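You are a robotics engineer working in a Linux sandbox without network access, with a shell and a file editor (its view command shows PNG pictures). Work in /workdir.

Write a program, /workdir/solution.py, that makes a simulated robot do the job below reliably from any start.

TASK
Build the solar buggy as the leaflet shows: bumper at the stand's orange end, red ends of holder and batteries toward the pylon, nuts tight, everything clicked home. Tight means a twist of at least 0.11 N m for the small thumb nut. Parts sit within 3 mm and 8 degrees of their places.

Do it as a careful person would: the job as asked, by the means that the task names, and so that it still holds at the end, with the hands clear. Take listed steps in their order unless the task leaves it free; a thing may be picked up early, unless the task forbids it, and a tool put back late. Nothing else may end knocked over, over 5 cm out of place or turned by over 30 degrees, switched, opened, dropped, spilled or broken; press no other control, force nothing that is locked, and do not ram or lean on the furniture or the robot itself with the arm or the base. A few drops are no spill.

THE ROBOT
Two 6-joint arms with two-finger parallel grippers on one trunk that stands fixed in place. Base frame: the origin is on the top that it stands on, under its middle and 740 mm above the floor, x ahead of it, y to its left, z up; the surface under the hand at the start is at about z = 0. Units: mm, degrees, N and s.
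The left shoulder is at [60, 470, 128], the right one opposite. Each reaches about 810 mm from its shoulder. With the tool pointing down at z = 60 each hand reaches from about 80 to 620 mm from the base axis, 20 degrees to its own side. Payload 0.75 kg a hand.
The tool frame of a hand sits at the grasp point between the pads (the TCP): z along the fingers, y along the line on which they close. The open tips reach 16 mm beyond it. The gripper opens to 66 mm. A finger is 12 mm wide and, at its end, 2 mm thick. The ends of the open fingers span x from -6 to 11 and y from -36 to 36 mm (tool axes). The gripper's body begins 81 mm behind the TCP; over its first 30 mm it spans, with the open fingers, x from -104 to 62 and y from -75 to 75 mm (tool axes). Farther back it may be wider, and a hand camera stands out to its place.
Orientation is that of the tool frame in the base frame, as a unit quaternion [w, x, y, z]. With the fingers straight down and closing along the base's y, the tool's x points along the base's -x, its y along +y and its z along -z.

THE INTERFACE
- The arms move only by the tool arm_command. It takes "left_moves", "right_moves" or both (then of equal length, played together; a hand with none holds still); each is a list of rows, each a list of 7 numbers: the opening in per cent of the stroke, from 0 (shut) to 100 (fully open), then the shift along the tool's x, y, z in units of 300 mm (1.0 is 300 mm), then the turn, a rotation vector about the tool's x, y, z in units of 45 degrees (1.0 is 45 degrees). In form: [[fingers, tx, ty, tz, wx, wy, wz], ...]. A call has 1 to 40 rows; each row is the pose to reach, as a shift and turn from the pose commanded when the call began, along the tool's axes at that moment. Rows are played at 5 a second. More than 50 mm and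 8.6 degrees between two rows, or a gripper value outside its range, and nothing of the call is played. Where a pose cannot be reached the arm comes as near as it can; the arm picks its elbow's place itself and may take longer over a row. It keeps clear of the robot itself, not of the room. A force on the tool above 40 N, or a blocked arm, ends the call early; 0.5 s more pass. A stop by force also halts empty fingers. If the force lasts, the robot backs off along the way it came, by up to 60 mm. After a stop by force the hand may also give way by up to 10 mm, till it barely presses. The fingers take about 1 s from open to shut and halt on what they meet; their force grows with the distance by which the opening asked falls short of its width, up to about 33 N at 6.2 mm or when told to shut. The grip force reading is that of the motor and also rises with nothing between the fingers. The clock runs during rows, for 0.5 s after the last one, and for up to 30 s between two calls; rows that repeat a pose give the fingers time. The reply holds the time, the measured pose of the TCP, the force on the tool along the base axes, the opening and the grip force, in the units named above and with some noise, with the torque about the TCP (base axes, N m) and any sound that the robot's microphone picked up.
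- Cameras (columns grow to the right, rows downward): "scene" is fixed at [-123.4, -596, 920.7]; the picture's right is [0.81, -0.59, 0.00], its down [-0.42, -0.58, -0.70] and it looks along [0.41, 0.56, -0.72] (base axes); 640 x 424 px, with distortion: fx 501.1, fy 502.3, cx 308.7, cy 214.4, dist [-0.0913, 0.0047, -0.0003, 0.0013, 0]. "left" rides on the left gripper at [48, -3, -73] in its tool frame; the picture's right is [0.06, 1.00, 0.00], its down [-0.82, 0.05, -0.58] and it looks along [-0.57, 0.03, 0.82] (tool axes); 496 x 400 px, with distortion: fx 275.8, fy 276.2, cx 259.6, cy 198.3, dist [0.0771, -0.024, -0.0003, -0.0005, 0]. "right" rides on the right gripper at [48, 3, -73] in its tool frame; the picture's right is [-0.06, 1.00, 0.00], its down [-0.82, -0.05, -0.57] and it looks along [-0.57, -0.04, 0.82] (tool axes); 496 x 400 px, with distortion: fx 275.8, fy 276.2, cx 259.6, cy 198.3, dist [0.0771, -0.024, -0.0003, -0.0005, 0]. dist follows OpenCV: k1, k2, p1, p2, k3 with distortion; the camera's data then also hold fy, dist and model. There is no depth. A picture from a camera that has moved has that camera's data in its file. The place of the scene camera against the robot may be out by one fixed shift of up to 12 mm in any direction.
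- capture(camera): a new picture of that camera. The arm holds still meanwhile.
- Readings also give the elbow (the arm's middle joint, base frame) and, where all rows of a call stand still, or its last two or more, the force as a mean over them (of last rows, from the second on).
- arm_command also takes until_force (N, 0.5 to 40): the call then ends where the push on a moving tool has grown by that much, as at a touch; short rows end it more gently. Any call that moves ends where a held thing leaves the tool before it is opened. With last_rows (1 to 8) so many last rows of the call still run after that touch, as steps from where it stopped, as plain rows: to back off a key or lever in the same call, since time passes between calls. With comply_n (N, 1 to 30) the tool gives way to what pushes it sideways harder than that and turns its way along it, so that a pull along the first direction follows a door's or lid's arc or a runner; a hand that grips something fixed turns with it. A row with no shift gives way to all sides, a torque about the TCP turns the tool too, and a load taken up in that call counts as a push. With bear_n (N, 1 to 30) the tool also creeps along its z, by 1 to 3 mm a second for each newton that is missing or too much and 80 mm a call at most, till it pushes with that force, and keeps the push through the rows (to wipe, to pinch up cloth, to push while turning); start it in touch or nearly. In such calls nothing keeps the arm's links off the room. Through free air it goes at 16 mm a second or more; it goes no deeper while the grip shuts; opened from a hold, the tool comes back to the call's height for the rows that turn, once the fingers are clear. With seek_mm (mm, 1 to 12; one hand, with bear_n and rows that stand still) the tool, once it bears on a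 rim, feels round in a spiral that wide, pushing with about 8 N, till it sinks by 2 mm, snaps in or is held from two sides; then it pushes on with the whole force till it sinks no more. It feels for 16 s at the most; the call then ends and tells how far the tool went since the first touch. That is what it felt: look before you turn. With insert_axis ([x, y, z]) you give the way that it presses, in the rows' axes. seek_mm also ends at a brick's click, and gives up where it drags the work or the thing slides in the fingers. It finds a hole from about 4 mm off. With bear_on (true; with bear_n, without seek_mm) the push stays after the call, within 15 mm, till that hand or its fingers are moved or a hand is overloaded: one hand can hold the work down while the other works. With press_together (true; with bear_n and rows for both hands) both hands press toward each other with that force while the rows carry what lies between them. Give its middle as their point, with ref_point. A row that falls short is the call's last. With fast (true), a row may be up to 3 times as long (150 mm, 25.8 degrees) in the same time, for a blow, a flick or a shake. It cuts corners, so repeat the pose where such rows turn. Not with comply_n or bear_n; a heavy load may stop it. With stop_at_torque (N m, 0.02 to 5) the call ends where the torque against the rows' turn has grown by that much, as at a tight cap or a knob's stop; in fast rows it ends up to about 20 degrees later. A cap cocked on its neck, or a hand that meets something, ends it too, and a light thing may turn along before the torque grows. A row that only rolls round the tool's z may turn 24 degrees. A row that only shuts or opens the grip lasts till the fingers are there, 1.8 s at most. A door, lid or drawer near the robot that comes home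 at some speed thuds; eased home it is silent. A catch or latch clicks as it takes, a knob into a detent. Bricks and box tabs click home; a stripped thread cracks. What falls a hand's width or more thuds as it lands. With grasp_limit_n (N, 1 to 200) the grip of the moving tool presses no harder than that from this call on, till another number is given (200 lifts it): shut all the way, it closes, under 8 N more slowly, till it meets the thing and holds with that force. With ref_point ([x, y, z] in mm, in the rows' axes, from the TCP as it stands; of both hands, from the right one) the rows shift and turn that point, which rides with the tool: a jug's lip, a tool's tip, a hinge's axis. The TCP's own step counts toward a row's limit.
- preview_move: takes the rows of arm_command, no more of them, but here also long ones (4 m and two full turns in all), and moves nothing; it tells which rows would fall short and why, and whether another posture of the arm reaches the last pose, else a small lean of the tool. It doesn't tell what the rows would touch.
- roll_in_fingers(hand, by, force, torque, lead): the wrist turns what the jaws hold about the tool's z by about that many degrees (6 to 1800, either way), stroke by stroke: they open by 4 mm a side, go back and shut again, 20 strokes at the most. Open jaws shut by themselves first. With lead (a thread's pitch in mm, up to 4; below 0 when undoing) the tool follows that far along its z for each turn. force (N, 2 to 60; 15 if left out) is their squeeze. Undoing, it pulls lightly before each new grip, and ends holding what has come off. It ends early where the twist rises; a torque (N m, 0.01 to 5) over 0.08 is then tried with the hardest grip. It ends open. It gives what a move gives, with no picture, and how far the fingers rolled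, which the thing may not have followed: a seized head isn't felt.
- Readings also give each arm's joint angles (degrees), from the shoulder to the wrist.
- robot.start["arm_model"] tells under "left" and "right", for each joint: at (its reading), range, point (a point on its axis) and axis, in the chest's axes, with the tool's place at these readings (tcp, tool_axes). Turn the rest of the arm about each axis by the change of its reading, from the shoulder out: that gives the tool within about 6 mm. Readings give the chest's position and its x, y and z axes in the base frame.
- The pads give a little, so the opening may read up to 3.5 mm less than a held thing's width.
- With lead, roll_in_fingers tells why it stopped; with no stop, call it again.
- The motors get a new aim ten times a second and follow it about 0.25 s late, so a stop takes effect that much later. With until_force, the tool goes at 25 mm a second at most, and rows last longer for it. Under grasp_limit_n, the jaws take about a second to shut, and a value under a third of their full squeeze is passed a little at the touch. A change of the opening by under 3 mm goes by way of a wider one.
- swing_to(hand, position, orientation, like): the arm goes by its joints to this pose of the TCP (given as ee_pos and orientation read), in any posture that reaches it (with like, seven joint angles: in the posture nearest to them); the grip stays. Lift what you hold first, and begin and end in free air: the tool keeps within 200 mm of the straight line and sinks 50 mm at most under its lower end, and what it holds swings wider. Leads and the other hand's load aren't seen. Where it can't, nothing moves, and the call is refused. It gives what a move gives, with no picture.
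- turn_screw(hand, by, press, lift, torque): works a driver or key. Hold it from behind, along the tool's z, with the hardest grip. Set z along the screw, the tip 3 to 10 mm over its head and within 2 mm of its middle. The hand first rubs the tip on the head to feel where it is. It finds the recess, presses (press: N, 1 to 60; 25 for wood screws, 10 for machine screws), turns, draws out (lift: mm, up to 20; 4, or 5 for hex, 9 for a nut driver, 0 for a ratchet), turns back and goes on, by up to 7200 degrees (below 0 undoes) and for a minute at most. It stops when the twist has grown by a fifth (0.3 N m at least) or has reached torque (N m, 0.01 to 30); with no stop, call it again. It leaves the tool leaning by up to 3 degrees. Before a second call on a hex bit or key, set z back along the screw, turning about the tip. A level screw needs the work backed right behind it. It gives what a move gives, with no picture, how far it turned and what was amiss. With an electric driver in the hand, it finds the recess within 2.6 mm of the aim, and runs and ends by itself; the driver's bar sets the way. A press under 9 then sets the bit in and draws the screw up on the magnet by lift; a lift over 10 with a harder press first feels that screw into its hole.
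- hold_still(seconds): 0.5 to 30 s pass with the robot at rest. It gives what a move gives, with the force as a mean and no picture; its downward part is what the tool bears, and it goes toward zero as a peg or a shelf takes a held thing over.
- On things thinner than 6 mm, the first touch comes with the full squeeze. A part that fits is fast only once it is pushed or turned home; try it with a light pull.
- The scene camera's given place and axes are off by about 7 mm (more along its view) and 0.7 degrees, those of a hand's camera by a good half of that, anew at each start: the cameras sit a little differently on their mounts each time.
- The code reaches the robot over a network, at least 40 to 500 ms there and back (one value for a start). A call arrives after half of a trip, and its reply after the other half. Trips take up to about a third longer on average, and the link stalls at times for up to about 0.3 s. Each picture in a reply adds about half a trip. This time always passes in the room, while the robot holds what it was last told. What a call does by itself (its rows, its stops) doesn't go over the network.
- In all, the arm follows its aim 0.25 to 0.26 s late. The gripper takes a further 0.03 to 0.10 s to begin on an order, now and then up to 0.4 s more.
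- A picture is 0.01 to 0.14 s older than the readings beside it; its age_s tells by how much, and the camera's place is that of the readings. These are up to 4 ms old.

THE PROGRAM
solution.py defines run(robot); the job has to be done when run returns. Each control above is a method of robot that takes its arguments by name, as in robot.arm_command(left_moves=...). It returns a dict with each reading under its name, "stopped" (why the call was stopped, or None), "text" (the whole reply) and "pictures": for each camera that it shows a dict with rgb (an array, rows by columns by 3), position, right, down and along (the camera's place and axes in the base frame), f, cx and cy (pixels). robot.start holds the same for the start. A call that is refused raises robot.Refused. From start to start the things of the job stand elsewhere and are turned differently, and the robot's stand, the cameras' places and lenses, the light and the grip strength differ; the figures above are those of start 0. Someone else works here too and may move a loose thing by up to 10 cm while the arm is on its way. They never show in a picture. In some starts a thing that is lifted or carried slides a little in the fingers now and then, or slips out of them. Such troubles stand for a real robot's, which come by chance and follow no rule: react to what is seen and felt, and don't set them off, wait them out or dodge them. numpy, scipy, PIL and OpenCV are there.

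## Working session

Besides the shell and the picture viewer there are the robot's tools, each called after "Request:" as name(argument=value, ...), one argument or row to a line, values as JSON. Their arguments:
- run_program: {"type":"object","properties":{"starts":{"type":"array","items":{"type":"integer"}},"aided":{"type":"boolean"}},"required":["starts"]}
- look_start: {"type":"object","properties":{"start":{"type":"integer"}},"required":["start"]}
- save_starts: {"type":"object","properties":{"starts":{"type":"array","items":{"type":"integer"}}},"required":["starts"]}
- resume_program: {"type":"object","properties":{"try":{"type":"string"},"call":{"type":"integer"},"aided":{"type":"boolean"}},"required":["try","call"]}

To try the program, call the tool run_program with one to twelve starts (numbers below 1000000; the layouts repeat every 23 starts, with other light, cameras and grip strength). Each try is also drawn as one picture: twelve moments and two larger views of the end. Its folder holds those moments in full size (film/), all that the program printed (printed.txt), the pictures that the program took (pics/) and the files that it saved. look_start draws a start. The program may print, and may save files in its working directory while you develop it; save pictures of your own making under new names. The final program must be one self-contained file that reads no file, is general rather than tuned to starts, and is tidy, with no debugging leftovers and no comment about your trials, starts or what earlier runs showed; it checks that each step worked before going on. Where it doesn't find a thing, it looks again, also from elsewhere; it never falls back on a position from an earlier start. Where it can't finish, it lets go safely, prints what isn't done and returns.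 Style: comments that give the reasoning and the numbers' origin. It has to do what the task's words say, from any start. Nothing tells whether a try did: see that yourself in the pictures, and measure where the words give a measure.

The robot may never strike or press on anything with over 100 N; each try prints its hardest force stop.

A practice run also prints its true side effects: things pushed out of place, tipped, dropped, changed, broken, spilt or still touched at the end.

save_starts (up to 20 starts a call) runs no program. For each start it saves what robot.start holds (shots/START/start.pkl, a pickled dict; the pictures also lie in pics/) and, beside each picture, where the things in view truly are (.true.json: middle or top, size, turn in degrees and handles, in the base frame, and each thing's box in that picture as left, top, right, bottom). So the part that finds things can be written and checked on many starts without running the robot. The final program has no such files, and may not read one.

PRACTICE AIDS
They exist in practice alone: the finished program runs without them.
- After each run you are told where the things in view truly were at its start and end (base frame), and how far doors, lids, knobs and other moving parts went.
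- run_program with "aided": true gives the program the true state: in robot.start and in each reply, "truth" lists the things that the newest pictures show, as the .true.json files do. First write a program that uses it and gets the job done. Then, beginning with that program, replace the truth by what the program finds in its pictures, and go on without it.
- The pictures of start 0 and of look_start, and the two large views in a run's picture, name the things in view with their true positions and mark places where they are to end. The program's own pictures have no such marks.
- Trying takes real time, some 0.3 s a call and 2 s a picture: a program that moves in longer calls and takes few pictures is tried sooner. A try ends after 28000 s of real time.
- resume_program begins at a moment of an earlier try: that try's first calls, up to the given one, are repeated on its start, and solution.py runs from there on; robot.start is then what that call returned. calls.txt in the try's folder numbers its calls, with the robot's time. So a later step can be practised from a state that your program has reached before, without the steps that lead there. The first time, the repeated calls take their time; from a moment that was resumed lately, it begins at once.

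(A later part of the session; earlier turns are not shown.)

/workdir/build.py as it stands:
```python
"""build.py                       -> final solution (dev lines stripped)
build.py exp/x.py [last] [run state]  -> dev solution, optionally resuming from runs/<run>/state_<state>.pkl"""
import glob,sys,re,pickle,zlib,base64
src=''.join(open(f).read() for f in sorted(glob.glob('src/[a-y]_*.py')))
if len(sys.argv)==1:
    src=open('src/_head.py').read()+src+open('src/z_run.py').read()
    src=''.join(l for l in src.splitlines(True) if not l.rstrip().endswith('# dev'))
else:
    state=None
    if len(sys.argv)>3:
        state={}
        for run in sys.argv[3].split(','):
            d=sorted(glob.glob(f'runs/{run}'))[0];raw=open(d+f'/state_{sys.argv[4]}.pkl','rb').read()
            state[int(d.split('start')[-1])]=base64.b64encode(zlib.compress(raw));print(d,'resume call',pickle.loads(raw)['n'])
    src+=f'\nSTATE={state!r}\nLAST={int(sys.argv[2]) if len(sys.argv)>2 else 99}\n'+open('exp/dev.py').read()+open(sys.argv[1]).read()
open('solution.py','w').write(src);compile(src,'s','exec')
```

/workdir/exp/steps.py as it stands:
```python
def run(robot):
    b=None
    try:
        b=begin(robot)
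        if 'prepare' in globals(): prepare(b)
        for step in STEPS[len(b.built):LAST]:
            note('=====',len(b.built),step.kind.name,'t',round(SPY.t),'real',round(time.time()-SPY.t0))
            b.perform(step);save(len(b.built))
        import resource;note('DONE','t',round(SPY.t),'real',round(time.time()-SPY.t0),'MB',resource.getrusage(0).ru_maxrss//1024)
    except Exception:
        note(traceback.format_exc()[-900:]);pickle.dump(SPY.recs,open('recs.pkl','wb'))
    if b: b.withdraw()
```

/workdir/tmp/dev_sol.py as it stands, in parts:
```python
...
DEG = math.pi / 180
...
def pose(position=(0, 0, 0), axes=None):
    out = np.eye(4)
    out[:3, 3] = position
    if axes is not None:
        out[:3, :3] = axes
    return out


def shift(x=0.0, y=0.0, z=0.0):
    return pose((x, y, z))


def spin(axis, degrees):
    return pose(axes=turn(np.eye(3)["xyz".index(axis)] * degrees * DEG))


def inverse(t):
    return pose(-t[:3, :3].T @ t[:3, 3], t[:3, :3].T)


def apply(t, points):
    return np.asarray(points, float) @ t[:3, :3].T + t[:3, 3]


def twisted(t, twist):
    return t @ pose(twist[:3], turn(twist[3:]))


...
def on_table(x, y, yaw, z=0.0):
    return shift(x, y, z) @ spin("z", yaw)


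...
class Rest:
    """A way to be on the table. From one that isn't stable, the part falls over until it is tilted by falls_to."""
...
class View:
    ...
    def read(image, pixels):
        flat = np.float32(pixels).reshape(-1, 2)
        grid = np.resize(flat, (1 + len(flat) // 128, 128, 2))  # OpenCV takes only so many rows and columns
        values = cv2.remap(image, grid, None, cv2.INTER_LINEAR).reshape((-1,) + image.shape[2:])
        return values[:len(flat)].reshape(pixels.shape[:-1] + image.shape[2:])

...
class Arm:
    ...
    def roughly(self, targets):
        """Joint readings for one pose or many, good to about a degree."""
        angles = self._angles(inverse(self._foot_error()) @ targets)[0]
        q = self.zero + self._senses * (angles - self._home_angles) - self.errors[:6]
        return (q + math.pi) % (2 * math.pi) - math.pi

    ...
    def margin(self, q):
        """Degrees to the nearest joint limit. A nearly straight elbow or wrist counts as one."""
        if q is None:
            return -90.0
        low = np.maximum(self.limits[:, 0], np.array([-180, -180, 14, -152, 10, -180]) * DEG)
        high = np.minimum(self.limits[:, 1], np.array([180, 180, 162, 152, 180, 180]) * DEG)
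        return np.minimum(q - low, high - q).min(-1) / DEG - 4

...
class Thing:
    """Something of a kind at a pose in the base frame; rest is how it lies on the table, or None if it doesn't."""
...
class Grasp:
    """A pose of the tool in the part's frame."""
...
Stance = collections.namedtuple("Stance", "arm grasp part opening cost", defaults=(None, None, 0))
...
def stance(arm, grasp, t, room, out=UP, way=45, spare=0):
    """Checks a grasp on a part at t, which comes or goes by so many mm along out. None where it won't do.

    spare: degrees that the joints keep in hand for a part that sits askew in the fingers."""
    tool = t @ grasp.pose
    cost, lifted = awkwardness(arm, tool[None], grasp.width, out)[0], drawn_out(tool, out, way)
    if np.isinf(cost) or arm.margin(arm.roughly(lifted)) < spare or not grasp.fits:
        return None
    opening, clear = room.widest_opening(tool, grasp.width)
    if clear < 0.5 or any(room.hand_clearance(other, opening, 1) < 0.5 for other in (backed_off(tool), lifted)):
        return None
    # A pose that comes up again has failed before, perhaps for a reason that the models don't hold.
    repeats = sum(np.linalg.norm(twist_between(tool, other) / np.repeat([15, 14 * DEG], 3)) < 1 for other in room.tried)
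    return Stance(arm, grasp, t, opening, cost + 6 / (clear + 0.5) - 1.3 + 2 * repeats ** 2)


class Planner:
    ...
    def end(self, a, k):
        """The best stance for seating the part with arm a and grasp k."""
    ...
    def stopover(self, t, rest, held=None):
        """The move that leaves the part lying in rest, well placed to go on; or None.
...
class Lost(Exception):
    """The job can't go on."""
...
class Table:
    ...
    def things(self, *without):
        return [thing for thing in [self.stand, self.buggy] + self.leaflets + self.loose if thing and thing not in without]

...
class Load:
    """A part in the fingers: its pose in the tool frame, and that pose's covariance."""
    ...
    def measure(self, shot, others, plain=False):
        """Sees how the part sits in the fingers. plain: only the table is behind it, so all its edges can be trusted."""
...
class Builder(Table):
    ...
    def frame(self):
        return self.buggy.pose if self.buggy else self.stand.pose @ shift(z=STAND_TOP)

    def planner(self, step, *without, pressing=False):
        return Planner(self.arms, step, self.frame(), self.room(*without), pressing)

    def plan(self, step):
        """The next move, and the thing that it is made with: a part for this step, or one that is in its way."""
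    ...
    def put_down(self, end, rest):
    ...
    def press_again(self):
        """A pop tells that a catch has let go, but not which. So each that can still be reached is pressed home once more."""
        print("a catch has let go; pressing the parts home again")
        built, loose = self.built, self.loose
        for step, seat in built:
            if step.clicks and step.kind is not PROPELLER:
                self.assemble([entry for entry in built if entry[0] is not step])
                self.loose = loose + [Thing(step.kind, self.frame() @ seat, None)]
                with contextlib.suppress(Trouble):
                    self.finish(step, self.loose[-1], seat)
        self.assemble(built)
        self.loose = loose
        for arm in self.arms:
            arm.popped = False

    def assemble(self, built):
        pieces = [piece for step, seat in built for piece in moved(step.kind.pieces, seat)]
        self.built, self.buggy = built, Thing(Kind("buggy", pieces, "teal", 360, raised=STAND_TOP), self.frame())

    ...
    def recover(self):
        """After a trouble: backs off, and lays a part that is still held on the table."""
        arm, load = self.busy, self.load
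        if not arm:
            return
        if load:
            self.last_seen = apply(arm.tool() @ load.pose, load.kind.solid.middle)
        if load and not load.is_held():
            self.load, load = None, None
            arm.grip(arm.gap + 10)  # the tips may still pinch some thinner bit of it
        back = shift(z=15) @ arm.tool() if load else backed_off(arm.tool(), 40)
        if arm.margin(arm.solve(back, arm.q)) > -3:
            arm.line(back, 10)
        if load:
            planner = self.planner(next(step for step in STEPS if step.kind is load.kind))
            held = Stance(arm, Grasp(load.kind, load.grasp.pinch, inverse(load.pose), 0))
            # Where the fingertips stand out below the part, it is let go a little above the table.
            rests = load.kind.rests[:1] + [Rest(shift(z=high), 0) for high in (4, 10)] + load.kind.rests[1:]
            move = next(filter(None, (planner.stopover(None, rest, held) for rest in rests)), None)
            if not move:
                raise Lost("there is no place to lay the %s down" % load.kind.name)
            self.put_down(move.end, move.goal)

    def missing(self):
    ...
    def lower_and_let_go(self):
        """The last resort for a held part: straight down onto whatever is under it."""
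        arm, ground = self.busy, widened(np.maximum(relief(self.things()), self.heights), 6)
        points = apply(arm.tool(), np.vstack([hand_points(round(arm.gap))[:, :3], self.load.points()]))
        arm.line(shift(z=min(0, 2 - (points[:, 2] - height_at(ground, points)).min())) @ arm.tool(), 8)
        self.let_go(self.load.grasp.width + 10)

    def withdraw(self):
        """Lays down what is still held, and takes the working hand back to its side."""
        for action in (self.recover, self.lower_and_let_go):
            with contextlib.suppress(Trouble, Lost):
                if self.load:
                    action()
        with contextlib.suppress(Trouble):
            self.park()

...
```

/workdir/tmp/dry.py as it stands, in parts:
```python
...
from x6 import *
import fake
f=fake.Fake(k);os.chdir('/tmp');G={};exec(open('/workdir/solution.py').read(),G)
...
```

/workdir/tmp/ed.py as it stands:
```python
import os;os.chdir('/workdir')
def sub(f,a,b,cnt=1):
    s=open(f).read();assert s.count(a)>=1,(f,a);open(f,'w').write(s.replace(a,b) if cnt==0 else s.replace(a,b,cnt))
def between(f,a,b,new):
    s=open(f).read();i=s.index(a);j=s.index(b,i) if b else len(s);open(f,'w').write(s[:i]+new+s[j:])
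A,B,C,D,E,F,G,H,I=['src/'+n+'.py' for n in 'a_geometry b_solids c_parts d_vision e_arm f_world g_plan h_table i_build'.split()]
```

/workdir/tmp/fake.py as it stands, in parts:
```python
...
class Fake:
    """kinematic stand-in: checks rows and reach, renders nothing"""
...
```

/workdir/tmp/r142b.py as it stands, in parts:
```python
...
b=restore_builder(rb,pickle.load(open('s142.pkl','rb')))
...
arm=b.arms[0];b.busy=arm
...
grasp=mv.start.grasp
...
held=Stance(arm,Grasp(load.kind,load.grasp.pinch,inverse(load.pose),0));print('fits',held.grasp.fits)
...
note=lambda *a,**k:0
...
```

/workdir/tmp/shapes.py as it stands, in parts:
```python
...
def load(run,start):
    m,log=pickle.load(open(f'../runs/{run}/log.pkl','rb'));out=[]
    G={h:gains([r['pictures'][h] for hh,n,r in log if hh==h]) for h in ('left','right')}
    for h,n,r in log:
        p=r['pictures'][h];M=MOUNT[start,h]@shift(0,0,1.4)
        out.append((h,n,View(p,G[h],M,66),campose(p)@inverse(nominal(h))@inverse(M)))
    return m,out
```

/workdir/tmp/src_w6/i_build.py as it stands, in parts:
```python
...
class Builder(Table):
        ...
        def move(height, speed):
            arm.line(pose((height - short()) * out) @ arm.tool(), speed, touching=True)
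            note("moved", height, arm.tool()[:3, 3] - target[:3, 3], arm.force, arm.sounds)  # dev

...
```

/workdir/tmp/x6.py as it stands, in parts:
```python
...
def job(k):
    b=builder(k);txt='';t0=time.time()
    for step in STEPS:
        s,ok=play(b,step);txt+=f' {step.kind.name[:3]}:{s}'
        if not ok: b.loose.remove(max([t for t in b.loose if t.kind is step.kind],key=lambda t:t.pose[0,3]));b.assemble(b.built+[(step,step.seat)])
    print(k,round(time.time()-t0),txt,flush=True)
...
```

View /workdir/tmp/m.png

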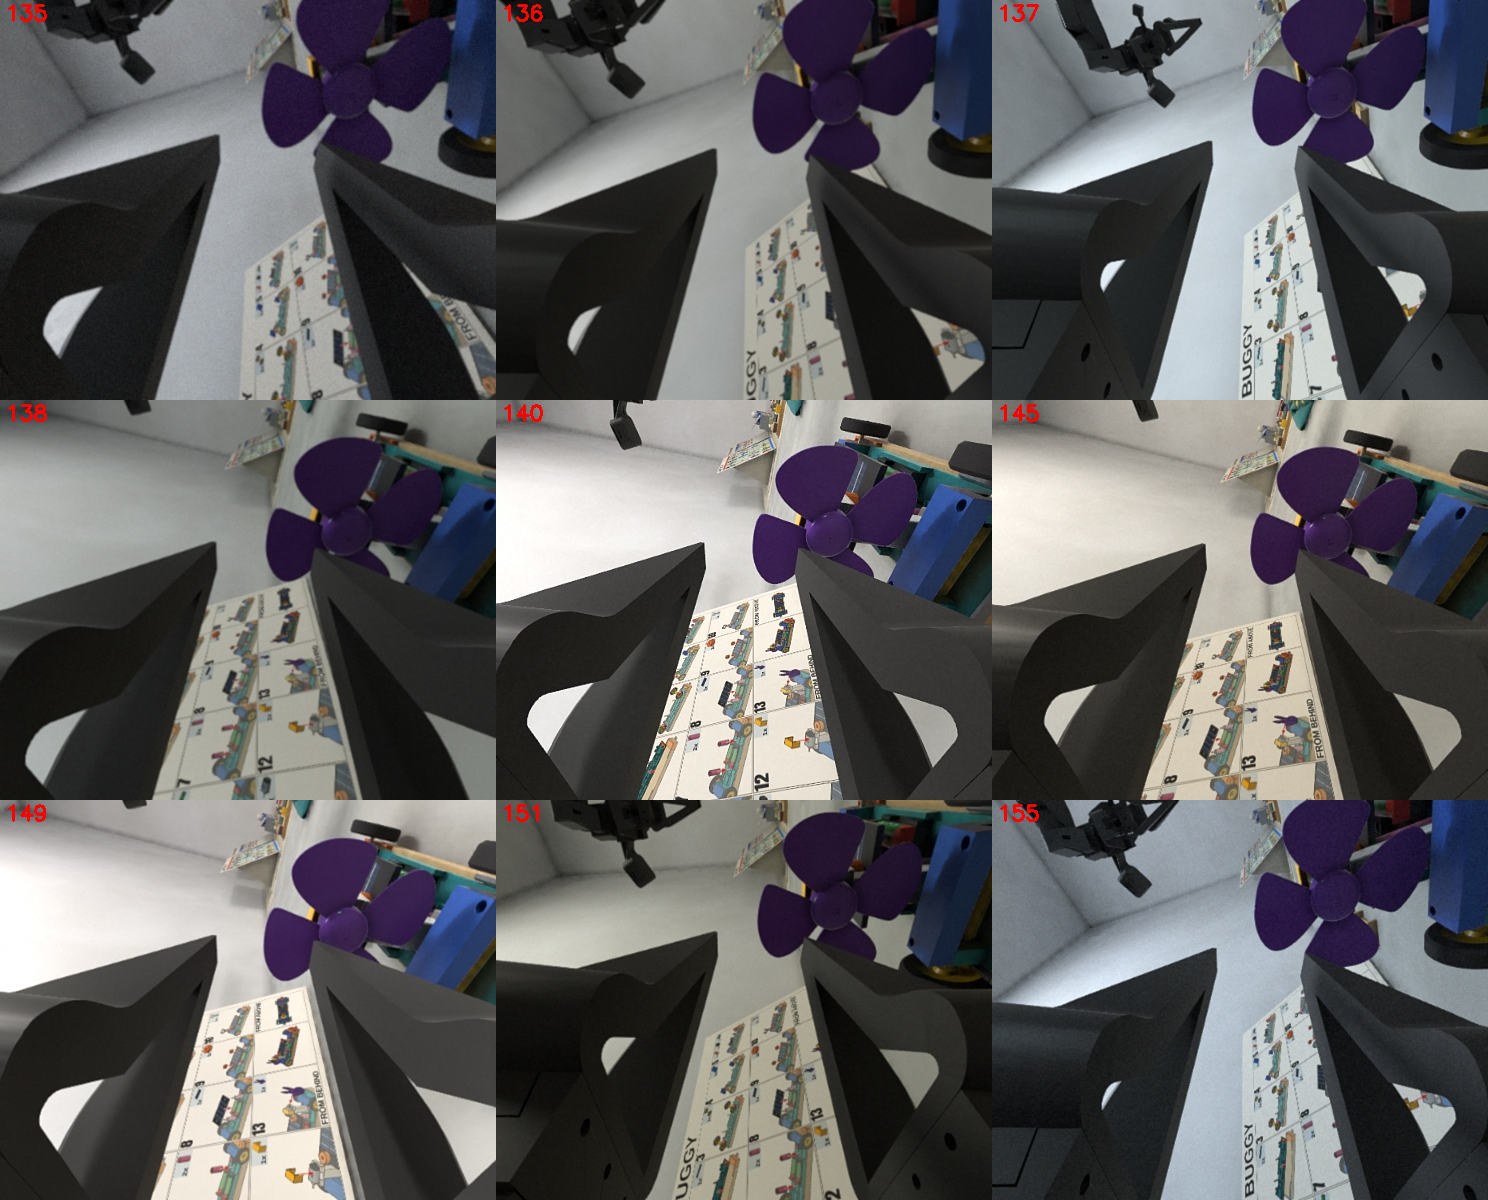

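```bash
cd /workdir/runs/042_start155; python3 - <<'EOF'
import cv2,glob,json,numpy as np
fs=sorted(glob.glob('pics/*.png'),key=lambda f:int(f.split('/')[-1].split('_')[0]))[25:]
sel=[f for f in fs if json.load(open(f[:-4]+'.json'))['position'][0]>520][:16]
ims=[]
for f in sel:
    im=cv2.imread(f);j=json.load(open(f[:-4]+'.json'));print(f,j['position'],j['along'],j['right'])
    cv2.putText(im,f[5:8],(5,20),0,.7,(0,0,255),2);ims.append(cv2.resize(im,None,fx=.62,fy=.62))
while len(ims)%4: ims.append(ims[0]*0)
cv2.imwrite('/workdir/tmp/m.png',np.vstack([np.hstack(ims[i:i+4]) for i in range(0,len(ims),4)]))
EOF
cd /workdir; for r in runs/0{38,39,41}_start{17,63,109,132}; do [ -f $r/log.txt ] && { echo $r; grep -A8 "plan keeper" $r/log.txt | cut -c1-170 | grep -E "plan|grasp|shut|TROUB"; }; done; grep -l "can't get at" runs/0{3[5-9],4}*/printed.txt
```

```text
pics/299_left.png [627.5, 187.9, 150.7] [-0.1272, 0.2548, -0.9586] [-0.9161, -0.4006, 0.0151]
pics/302_left.png [635.7, 174.8, 127.4] [-0.1075, 0.2404, -0.9647] [-0.9116, -0.4111, -0.0009]
pics/312_left.png [634.4, 166.7, 130.8] [-0.1178, 0.2377, -0.9642] [-0.9133, -0.4071, 0.0113]
pics/480_left.png [572.6, 375.3, 145.2] [0.0198, -0.5595, -0.8286] [0.9996, 0.0274, 0.0053]
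pics/482_left.png [570.8, 374.7, 111.7] [0.0159, -0.5544, -0.8322] [0.9996, 0.0266, 0.0014]
pics/488_left.png [572.8, 371.7, 110.9] [0.0099, -0.5604, -0.8281] [0.9998, 0.0191, -0.0011]
pics/969_right.png [612.8, -327.7, 150.4] [-0.2603, -0.4706, -0.843] [0.8717, -0.49, 0.0043]
pics/971_right.png [613.8, -327.4, 123.4] [-0.2602, -0.4709, -0.8428] [0.8679, -0.4966, 0.0094]
pics/979_right.png [612.9, -324.7, 114.4] [-0.2743, -0.465, -0.8417] [0.8652, -0.5014, -0.005]
runs/038_start109
158 plan keeper left 0.00 11.81 [465.93 354.67] [190. 100.] 32 36 [0. 0.] [ 0.  -3.6 17. ]
162 TROUBLE the keeper isn't where it was [466.64 349.76  39.76]
179 plan keeper left 0.00 11.27 [531.45 303.14] [190. 100.] 36 36 [0. 0.] [ 0.  -3.6 17. ]
186 at grasp [ 0.07  1.22 -0.21]
187 shut 22.80 24 [0.19 1.24 0.2 ]
196 plan keeper right seat 1.41 [189.79  98.43] [ 331.89 -148.81] 36 36 [0. 0.] [ 0.  -3.6 17. ]
204 at grasp [1.15 0.11 0.04]
205 shut 22.80 24 [1.18 0.09 0.44]
218 plan keeper left 0.00 18.96 [628.95 175.93] [350. 220.] 66.00 66.00 [20. 20.] [ 8.17  0.   16.92]
228 at grasp [-0.26  1.28 -1.  ]
229 shut 55.20 56 [ 0.53  0.69 -0.65]
238 plan keeper left seat 1.09 [349.89 218.92] [333.51  32.49] 36 36 [0. 0.] [ 0.   3.6 17. ]
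246 at grasp [ 0.99 -0.62  0.34]
247 shut 23.00 24 [ 1.   -1.75  0.38]
runs/039_start103/printed.txt
runs/042_start155/printed.txt
```

View /workdir/tmp/m.png

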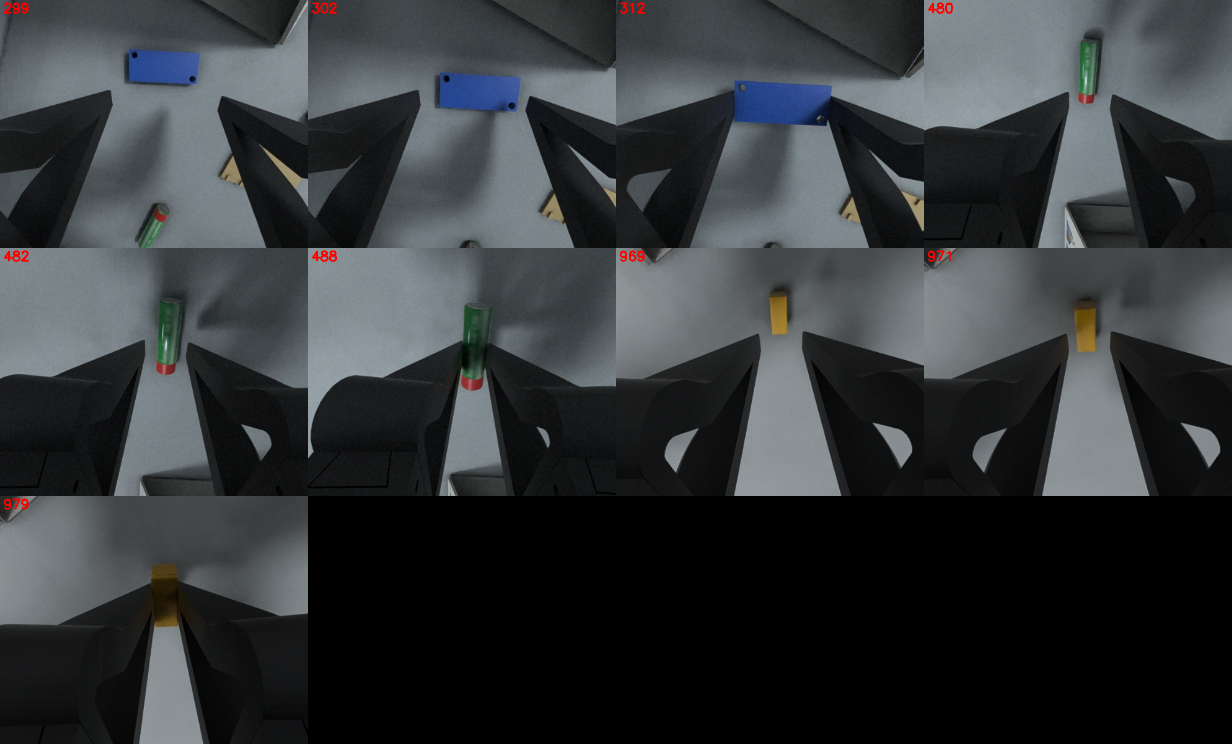

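```bash
cd /workdir/runs/042_start155; python3 - <<'EOF'
import cv2,glob,json,numpy as np
fs=sorted(glob.glob('pics/*.png'),key=lambda f:int(f.split('/')[-1].split('_')[0]))[25:]
sel=[f for f in fs if 170<int(f[5:8].strip('_'))<285 and len(f.split('/')[-1].split('_')[0])==3 and json.load(open(f[:-4]+'.json'))['position'][1]>250]
sel=[f for f in sel if json.load(open(f[:-4]+'.json'))['position'][2]<150][:12]
ims=[]
for f in sel:
    im=cv2.imread(f);j=json.load(open(f[:-4]+'.json'));print(f,j['position'],j['along'],j['right'])
    cv2.putText(im,f[5:8],(5,20),0,.7,(0,0,255),2);ims.append(cv2.resize(im,None,fx=.7,fy=.7))
while len(ims)%4: ims.append(ims[0]*0)
cv2.imwrite('/workdir/tmp/m.png',np.vstack([np.hstack(ims[i:i+4]) for i in range(0,len(ims),4)]))
EOF
cd /workdir; grep -B6 -A3 "can't get at" runs/039_start103/log.txt | cut -c1-200
```

```text
pics/186_left.png [451.6, 398.7, 146.2] [0.1876, -0.5266, -0.8291] [0.9467, 0.3221, 0.0096]
pics/188_left.png [451.7, 397.9, 116.2] [0.1924, -0.5303, -0.8256] [0.9462, 0.3233, 0.0128]
pics/194_left.png [447.1, 395.7, 111.5] [0.1816, -0.5343, -0.8256] [0.9475, 0.3195, 0.0017]
50 ===== 0 chassis t 79 real 253
50 plan chassis right seat 7.10 [484.99  -7.59] [339.2  -11.07] 66 66 [10. 10.] [23.38  0.   18.16]
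50 travel 1 -0.10
52 hover 0.77 0.73 1262 [-0.83  0.25  0.24]
54 hover 0.76 0.73 1187 [-0.02 -0.16  0.22]
61 at grasp [ 1.87  0.66 -7.58]
61 TROUBLE the hand can't get at the chassis [486.27 -30.26  26.16]
62 travel 1 -0.10
63 travel 1 -0.10
65 travel 1 -0.10
```

View /workdir/tmp/m.png

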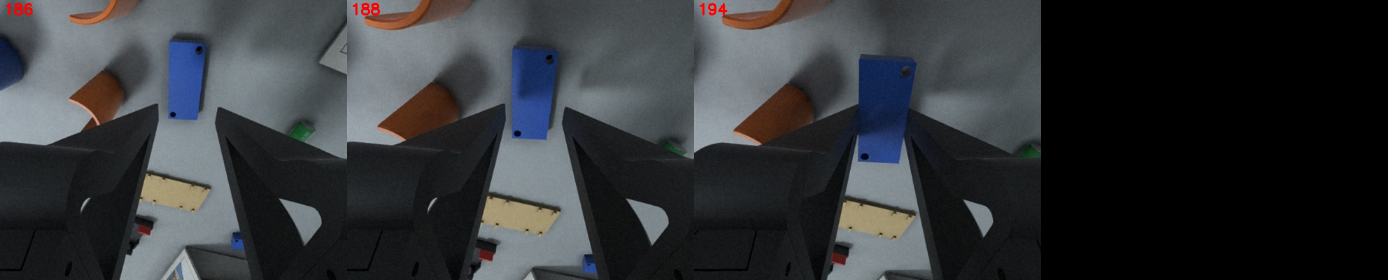

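```bash
cd /workdir/runs/042_start155; python3 - <<'EOF'
import cv2,glob,json,numpy as np
fs=sorted(glob.glob('pics/*.png'),key=lambda f:int(f.split('/')[-1].split('_')[0]))[25:]
n=lambda f:int(f.split('/')[-1].split('_')[0])
sel=[f for f in fs if 195<n(f)<300 and json.load(open(f[:-4]+'.json'))['position'][2]<160][:16]
ims=[]
for f in sel:
    im=cv2.imread(f);j=json.load(open(f[:-4]+'.json'));print(f,j['position'])
    cv2.putText(im,f[5:8],(5,20),0,.7,(0,0,255),2);ims.append(cv2.resize(im,None,fx=.6,fy=.6))
while len(ims)%4: ims.append(ims[0]*0)
cv2.imwrite('/workdir/tmp/m.png',np.vstack([np.hstack(ims[i:i+4]) for i in range(0,len(ims),4)]))
EOF
```

```text
pics/199_left.png [166.2, 135.3, 110.9]
pics/208_right.png [166.1, 139.8, 145.8]
pics/210_right.png [165.8, 139.5, 119.1]
pics/225_left.png [193.7, 203.8, 148.7]
pics/230_left.png [86.1, 99.8, 145.2]
pics/232_left.png [189.7, -6.8, 143.4]
pics/235_right.png [208.1, 60.3, 144.1]
pics/238_right.png [207.5, 64.0, 112.0]
pics/255_left.png [195.1, 202.6, 146.8]
pics/260_left.png [86.5, 99.8, 145.2]
pics/262_left.png [188.5, -6.5, 143.3]
pics/265_right.png [170.7, 138.5, 149.2]
pics/267_right.png [167.4, 140.2, 114.8]
pics/278_right.png [165.9, 141.1, 122.3]
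pics/287_right.png [286.9, -143.6, 142.8]
pics/291_right.png [287.5, -145.4, 141.3]
```

View /workdir/tmp/m.png

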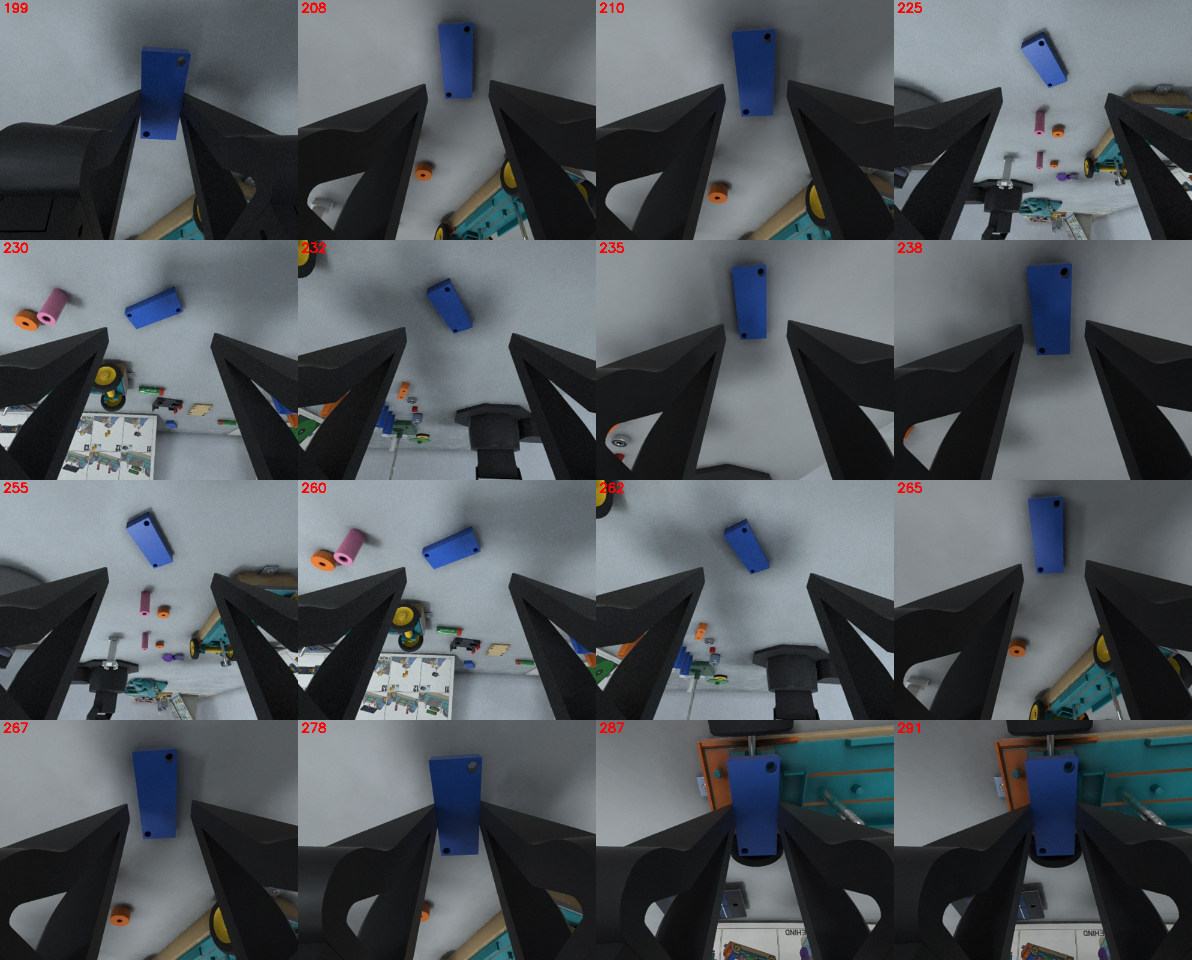

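```bash
cd /workdir/tmp; cat > e142.py <<'EOF'
from ed import *
sub(I,'''            held = Stance(arm, Grasp(load.kind, load.grasp.pinch, inverse(load.pose), 0))
''','''            held = Stance(arm, Grasp(load.kind, load.grasp.pinch, inverse(load.pose), 0))
            held.grasp.fits = True  # it is in the fingers, even if its measured pose overlaps them a little
''')
sub(I,'''            if not move:
                raise Lost("there is no place to lay the %s down" % load.kind.name)
            self.put_down(move.end, move.goal)
''','''            self.put_down(move.end, move.goal) if move else self.lower_and_let_go()
''')
sub(G,'''    return Stance(arm, grasp, t, opening, cost + 6 / (clear + 0.5) - 1.3 + 2 * repeats ** 2)
''','''    # Near full stretch, leaning the hand to make up for such a part takes the wrist out of reach.
    stretched = spare and arm.margin(arm.roughly(lifted @ [spin("y", spare), spin("y", -spare)])).min() < 0
    return Stance(arm, grasp, t, opening, cost + 6 / (clear + 0.5) - 1.3 + 2 * repeats ** 2 + 5 * stretched)
''')
EOF
python3 e142.py; cd /workdir; python3 build.py exp/steps.py 99; cp solution.py tmp/dev_sol.py; cd tmp; export OMP_NUM_THREADS=1 OPENBLAS_NUM_THREADS=1; python3 r142b.py 2>&1 | head -5; cat core.py | head; grep -n "solution\|src" core.py fake.py
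```

```text
candidate [611. 231.  18.] [(np.float64(0.64), 0, np.float64(600.0), np.float64(229.0), np.float64(11.0)), (np.float64(0.72), 0, np.float64(601.0), np.float64(229.0), np.float64(9.0))]
candidate [611. 231.  18.] [(np.float64(0.39), 176, np.float64(601.0), np.float64(229.0), np.float64(1.0))]
0.7489380449396474 [600.61 229.22   0.  ] -8.47752913305417
plan holder left 0.00 14.25 [600.61 229.22] [150. 120.] 27 27 [0. 0.] [-13.9   0.   19.5]
[-17.5   0.    5.5] 15 end left [150. 120.   0.] -90.00000000000001 <r142.Rest object at 0x7fd9aed5b240>
# loads the source parts into one namespace for offline work
import glob,os,pickle,sys,json,time
_here=os.path.dirname(os.path.abspath(__file__))
for _f in sorted(glob.glob(_here+'/../src/[a-y]_*.py')):
    exec(compile(open(_f).read(),_f,'exec'))
STATE=None
exec(open(_here+'/../exp/dev.py').read())
np.set_printoptions(precision=2,suppress=True,linewidth=200)
from mont import mont
def rgbof(view):
core.py:4:for _f in sorted(glob.glob(_here+'/../src/[a-y]_*.py')):
fake.py:37:    os.chdir('/tmp');exec(open('/workdir/solution.py').read());f=Fake(int(sys.argv[1]) if len(sys.argv)>1 else 0);run(f);print('dry run ok',f.calls,round(f.t))
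```

```bash
cd /workdir/tmp; cat > x7.py <<'EOF'
from x6 import *
import x6
rng=np.random.default_rng(1)
def play2(b,step):
    txt=''
    for _ in range(5):
        try: th,m=b.plan(step)
        except (Lost,Trouble): return txt+'NO',False
        b.loose.remove(th);txt+=('' if th.kind is step.kind else f'[{th.kind.name[:3]}]')+f'{m.start.arm.name[0]}{m.cost:.0f}'
        if m.goal=='seat' and CHECK[0]:
            g=m.start.grasp;held=Stance(m.start.arm,Grasp(th.kind,g.pinch,twisted(g.pose,np.r_[rng.normal(0,1,3)*[1,0,1],rng.normal(0,2,3)*DEG]),0));held.grasp.fits=True
            pl=b.planner(step);rests=th.kind.rests[:1]+[Rest(shift(z=h),0) for h in (4,10)]+th.kind.rests[1:]
            k=next((i for i,r in enumerate(rests) if pl.stopover(None,r,held)),None);txt+='' if k==0 else f'({k})'
        if m.goal=='seat': b.assemble(b.built+[(step,inverse(b.frame())@m.end.part)]);return txt,True
        txt+='~' if m.goal=='drag' else '>' if m.goal.tilt<1 else f'/{m.goal.tilt:.0f}/'
        b.loose.append(Thing(th.kind,m.end.part,th.rest) if m.goal=='drag' else Thing(th.kind,m.end.part,m.goal) if m.goal.stable else Thing(th.kind,on_table(*m.end.part[:2,3],17),th.kind.rests[0]))
    return txt+'LOOP',False
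CHECK=[0];x6.play=play2
def job2(k): CHECK[0]=k in (2,4,11,14);job(k)
if __name__=='__main__':
    import multiprocessing
    multiprocessing.Pool(2).map(job2,[2,4,11,14,16,17,0,1,3,5,6,7,8,9,10,12,13,15,18,19],1)
EOF
export OMP_NUM_THREADS=1 OPENBLAS_NUM_THREADS=1; time timeout 570 python3 x7.py
```

```text
2 82  cha:[pyl]r12>l3 axl:r13 axl:l4 kee:r2(1) kee:l3 bum:l26>r15 swi:r2 hol:l2 bat:l8 bat:l8 spa:r1 spa:r1 pan:r1(2) nut:r1 nut:r2 pyl:l1 mot:r5 cli:r5 pro:r13>l2
4 103  cha:[pyl]r11>r6(1) axl:r2 axl:[bat]l20>l3 kee:l12>r1(1) kee:l1 bum:l26>r15 swi:r2 hol:l22~l17>r2 bat:r8 bat:l18>r8 spa:r1 spa:r1 pan:r1(2) nut:r1 nut:r1 pyl:r2 mot:r5 cli:r5 pro:r11>l1
11 88  cha:r7 axl:[pyl]r11>r2 axl:l4 kee:r2(1) kee:l1 bum:l26>r14 swi:r2 hol:l2 bat:l8 bat:l19>r8 spa:r1 spa:l1 pan:r1(1) nut:r1 nut:r11>l1(1) pyl:l1 mot:r9 cli:r9 pro:r12>l1
14 86  cha:l3 axl:r2 axl:l3 kee:l1(1) kee:l1 bum:l26>r15 swi:r3 hol:l15>l2 bat:l9 bat:l9 spa:l1 spa:r7 pan:r2(1) nut:r1 nut:l3 pyl:r7 mot:l9 cli:l7 pro:r14>l2
16 56  cha:r3 axl:r8 axl:l4 kee:r8 kee:l1 bum:l26>r15 swi:r13>r2 hol:l2 bat:r8 bat:l19>r9 spa:r1 spa:r1 pan:r1 nut:r1 nut:r1 pyl:r1 mot:r5 cli:r4 pro:r13>l1
17 77  cha:[pyl]r11>r4 axl:r2 axl:l4 kee:l12>r1 kee:l19>l1 bum:l26>r15 swi:r2 hol:l9 bat:l18>r8 bat:l19>r8 spa:r1 spa:r1 pan:r1 nut:r1 nut:r1 pyl:r1 mot:r5 cli:r16>l4 pro:r12>l2
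0 43  cha:r3 axl:[spa]r11>r2 axl:l4 kee:l11>r1 kee:l14>l1 bum:l26>r15 swi:r2 hol:l2 bat:l8 bat:l12 spa:r1 spa:r3 pan:r1 nut:r1 nut:r11>l1 pyl:r6 mot:r9 cli:l3 pro:r11>l1
1 35  cha:l6 axl:r2 axl:l3 kee:r1 kee:l18>l1 bum:l26>r15 swi:r9 hol:l2 bat:r9 bat:l11 spa:r1 spa:r3 pan:r3 nut:r1 nut:r11>l1 pyl:r7 mot:r9 cli:r8 pro:r12>l1
5 38  cha:l4 axl:r2 axl:l3 kee:l3 kee:l1 bum:l26>r15 swi:r2 hol:l2 bat:l8 bat:l8 spa:r1 spa:r7 pan:r3 nut:r1 nut:r11>l1 pyl:r14 mot:r16 cli:r16 pro:r12>l1
3 73  cha:r3 axl:r2 axl:l4 kee:r8 kee:l1 bum:l26>r15 swi:r2 hol:l9 bat:l18>r8 bat:l18>r8 spa:r1 spa:r2 pan:r1 nut:r1 nut:r1 pyl:r1 mot:r5 cli:r8 pro:r12>l1
6 49  cha:r3 axl:r2 axl:r4 kee:r8 kee:l1 bum:r15 swi:r3 hol:l12>r2 bat:r8 bat:l18>r8 spa:r1 spa:r1 pan:r1 nut:r1 nut:r2 pyl:r1 mot:r4 cli:r3 pro:r13>l2
7 47  cha:l3 axl:r3 axl:l4 kee:l4 kee:l8~l1 bum:l26>r15 swi:r2 hol:l2 bat:l8 bat:l8 spa:r1 spa:r7 pan:r3 nut:r1 nut:r11>l1 pyl:r14 mot:r16 cli:r15 pro:r12>l2
9 45  cha:r6 axl:r3 axl:[bat]l19>l4 kee:r1 kee:l14>l1 bum:l26>r15 swi:r2 hol:l2 bat:l8 bat:l10 spa:r1 spa:l1 pan:r1 nut:r1 nut:r11>l1 pyl:r7 mot:r9 cli:r8 pro:r12>l1
8 70  cha:r3 axl:r2 axl:l4 kee:r1 kee:l1 bum:r23 swi:r4 hol:l12>r2 bat:l18>r8 bat:l19>r8 spa:r1 spa:r1 pan:r1 nut:r1 nut:r1 pyl:r1 mot:r4 cli:r3 pro:r13>l2
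10 38  cha:l3 axl:r2 axl:l3 kee:l1 kee:l1 bum:l26>r15 swi:r2 hol:l2 bat:l8 bat:l10 spa:r1 spa:r7 pan:r3 nut:r1 nut:r12>l2 pyl:r7 mot:r10 cli:r15 pro:r15>l2
12 32  cha:r6 axl:r2 axl:l3 kee:l11>r1 kee:l1 bum:l26>r15 swi:r2 hol:l2 bat:l9 bat:l10 spa:r1 spa:r3 pan:r1 nut:r1 nut:r11>l1 pyl:r7 mot:r9 cli:r8 pro:r12>l2
13 43  cha:r3 axl:r3 axl:l3 kee:r1 kee:l1 bum:l26>r15 swi:r2 hol:l2 bat:l8 bat:l22>r8 spa:r1 spa:l1 pan:r1 nut:r1 nut:r2 pyl:r1 mot:r4 cli:r3 pro:r15>l2
15 68  cha:r4 axl:r2 axl:l4 kee:r1 kee:l1 bum:l26>r15 swi:r2 hol:l9 bat:l18>r8 bat:r26>r8 spa:r1 spa:r1 pan:r2 nut:r1 nut:r2 pyl:r1 mot:r5 cli:r4 pro:r12>l2
real	9m30.018s
user	0m0.575s
sys	0m0.074s
```

```bash
cd /workdir; ls -d runs/0{33,34,35,36,37,38,39,40,41,42}_* | wc -l; grep -c -E "beyond|leaves the" runs/0{33,34,35,36,37,38,39,40,41,42}_*/printed.txt | grep -v ":0"; for f in $(grep -l -E "beyond|leaves the" runs/0{33,34,35,36,37,38,39,40,41}_*/log.txt); do echo $f; grep -B4 -E "TROUBLE.*(beyond|leaves the)" $f | cut -c1-150 | head -14; done | head -70; cat runs/0{35,36,37,38,39,41,42}_*/printed.txt | grep "trying again" | sed 's/row [0-9]* (.* hand)//' | sort | uniq -c | sort -rn
```

```text
72
runs/037_start74/printed.txt:2
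runs/039_start97/printed.txt:1
runs/041_start120/printed.txt:1
runs/042_start142/printed.txt:1
runs/037_start74/log.txt
802 hover 0.61 0.28 87 [-0.54 -0.01  0.6 ]
807 at grasp [-0.47  0.55 -2.23]
808 shut 25.50 28 [-0.04  0.78  0.65]
810 in hand [0.48 0.48 0.48 0.47 0.31 0.36 0.18] 81 [0.31 0.15 0.  ] [-0.38 -0.22  1.08]
810 TROUBLE a pose is beyond the right arm's reach [ 282.65 -170.13   81.68]
--
905 hover 0.69 0.53 148 [-0.17  0.26 -0.65]
908 at grasp [-0.54 -2.24  0.51]
909 shut 18.30 19.80 [-0.52 -1.72  0.61]
911 in hand [0.68 0.68 0.69 0.69 0.66] 119 [-0.19 -0.06 -0.18] [0.36 0.86 0.33]
911 TROUBLE a pose is beyond the right arm's reach [ 386.7  -271.92   37.13]
runs/039_start97/log.txt
815 hover 0.62 0.27 84 [-0.08  0.16  1.03]
818 at grasp [-0.11  0.98 -0.9 ]
819 shut 26.80 28 [-0.03  0.86  0.18]
821 in hand [0.47 0.47 0.47 0.35 0.3  0.31 0.19] 84 [0.31 0.23 0.35] [0.01 0.02 0.06]
821 TROUBLE a pose is beyond the right arm's reach [ 283.14 -170.79   80.81]
runs/041_start120/log.txt
778 hover 0.63 0.29 84 [0.04 0.44 0.49]
785 at grasp [-0.33  0.37 -3.05]
786 shut 26.80 28 [-0.15  0.61 -2.02]
788 in hand [0.5  0.49 0.49 0.39 0.33 0.35 0.18] 89 [0.37 0.06 0.01] [-0.25  0.13  0.43]
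788 TROUBLE a pose is beyond the right arm's reach [ 284.29 -169.63   83.82]
     34 the buggy can't be made out; trying again
     26 stopped in : the held thing left the tool; the commanded pose is now the measured one; trying again
     23 the propeller can't be gripped as it seems to lie; trying again
     10 there is no clear way for the left arm; trying again
      8 the pylon isn't where it was; trying again
      8 the axle isn't where it was; trying again
      6 stopped in : the force on the tool passed its limit at 40 N (the readings are from after the stop); the commanded pose is now the measured one; trying again
      5 the keeper isn't where it was; trying again
      4 stopped in : the force on the tool passed its limit at 41 N (the readings are from after the stop); the commanded pose is now the measured one; trying again
      4 a pose is beyond the right arm's reach; trying again
      3 the bumper isn't where it was; trying again
      2 the spacer isn't where it was; trying again
      2 the hand can't get at the keeper; trying again
      2 the battery isn't where it was; trying again
      1 the pylon can't be gripped as it seems to lie; trying again
      1 the nut has left the fingers; trying again
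      1 the keeper won't go into its place; trying again
      1 the holder isn't where it was; trying again
      1 the hand can't get at the chassis; trying again
      1 the fingers missed the propeller; trying again
      1 the axle isn't seen in its place; trying again
      1 the axle has left the fingers; trying again
      1 stopped in : the force on the tool passed its limit at 45 N (the readings are from after the stop); the commanded pose is now the measured one; trying again
      1 stopped in : the force on the tool passed its limit at 42 N (the readings are from after the stop); the commanded pose is now the measured one; trying again
      1 stopped in : the arm was blocked; the commanded pose is now the measured one; trying again
      1 a pose is beyond the left arm's reach; trying againgrep: runs/035_*/log.txt: No such file or directory
```

```bash
cd /workdir/tmp; cp src_042/g_plan.py ../src/g_plan.py; cat > e143.py <<'EOF'
from ed import *
sub(I,"with contextlib.suppress(Trouble, Lost):","with contextlib.suppress(Trouble):")
EOF
python3 e143.py; cd /workdir; diff -r src tmp/src_042; python3 build.py exp/steps.py 99; cp solution.py tmp/dev_sol.py; cd tmp; cat > r142c.py <<'EOF'
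# the recovery from the moment that stopped start 142, on the kinematic stand-in
exec(open('r142b.py').read().split("print('thing'")[0])
import fake
f=fake.Fake(4);calls=[]
class R:
    Refused=Exception
    def arm_command(s,**k): raise SystemExit
rng=np.random.default_rng(0)
for name in ('line','grip'): setattr(arm,name,lambda *a,**k:None)
b.put_down=lambda end,goal:print('put down at',end.part[:3,3],goal.pose[2,3])
b.lower_and_let_go=lambda:print('lowered')
for i in range(6):
    held0=inverse(twisted(grasp.pose,np.r_[rng.normal(0,1.5,3)*[1,0,1],rng.normal(0,1.5,3)*DEG]))
    b.load=load=Load(arm,grasp,shift(y=-apply(held0,grasp.pinch.frame[:3,3])[1])@held0);load.measure(s,b.things(),plain=True);b.recover()
EOF
sed -i 's/^import fake$//; s/^f=fake.Fake(4);calls=\[\]$//' r142c.py; export OMP_NUM_THREADS=1 OPENBLAS_NUM_THREADS=1; (python3 r142c.py 2>&1 | tail -12 | cut -c1-120) & (python3 dry.py 4 | tail -4); wait; cd /workdir; python3 build.py; grep -c "note(" solution.py
```

```text
diff -r src/i_build.py tmp/src_042/i_build.py
492d491
<             held.grasp.fits = True  # it is in the fingers, even if its measured pose overlaps them a little
496c495,497
<             self.put_down(move.end, move.goal) if move else self.lower_and_let_go()
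---
>             if not move:
>                 raise Lost("there is no place to lay the %s down" % load.kind.name)
>             self.put_down(move.end, move.goal)
550c551
<             with contextlib.suppress(Trouble):
---
>             with contextlib.suppress(Trouble, Lost):
in hand [0.73 0.72 0.73 0.36 0.46] 195 [1.04 0.03 1.08] [ 0.31 -1.33 -0.51]
put down at [ 150. -120.    0.] 0.0
in hand [0.51 0.52 0.51 0.5  0.35] 167 [-0.61 -0.01  0.08] [-0.78  1.41 -0.94]
put down at [150. 120.   0.] 0.0
in hand [0.28 0.73 0.73 0.36 0.4 ] 192 [-2.63  0.09 -1.73] [-0.35 -1.37 -1.39]
put down at [ 150. -120.    0.] 0.0
in hand [0.72 0.72 0.72 0.44 0.29] 197 [1.26 0.11 0.25] [ 1.03 -1.57 -0.81]
put down at [ 150. -120.    0.] 0.0
in hand [0.5  0.52 0.51 0.51 0.35] 169 [-1.03 -0.03 -0.11] [-0.5   1.73 -0.83]
put down at [150. 120.   0.] 0.0
in hand [0.72 0.72 0.73 0.37 0.52] 193 [-0.46  0.07 -0.12] [ 0.46 -0.22 -0.66]
put down at [ 150. -120.    0.] 0.0
684 seated 0.80 100 [0. 0. 0.]
684 DONE t 1343 real 92 MB 251
684 travel 1 -0.10
 523 1348
0
```

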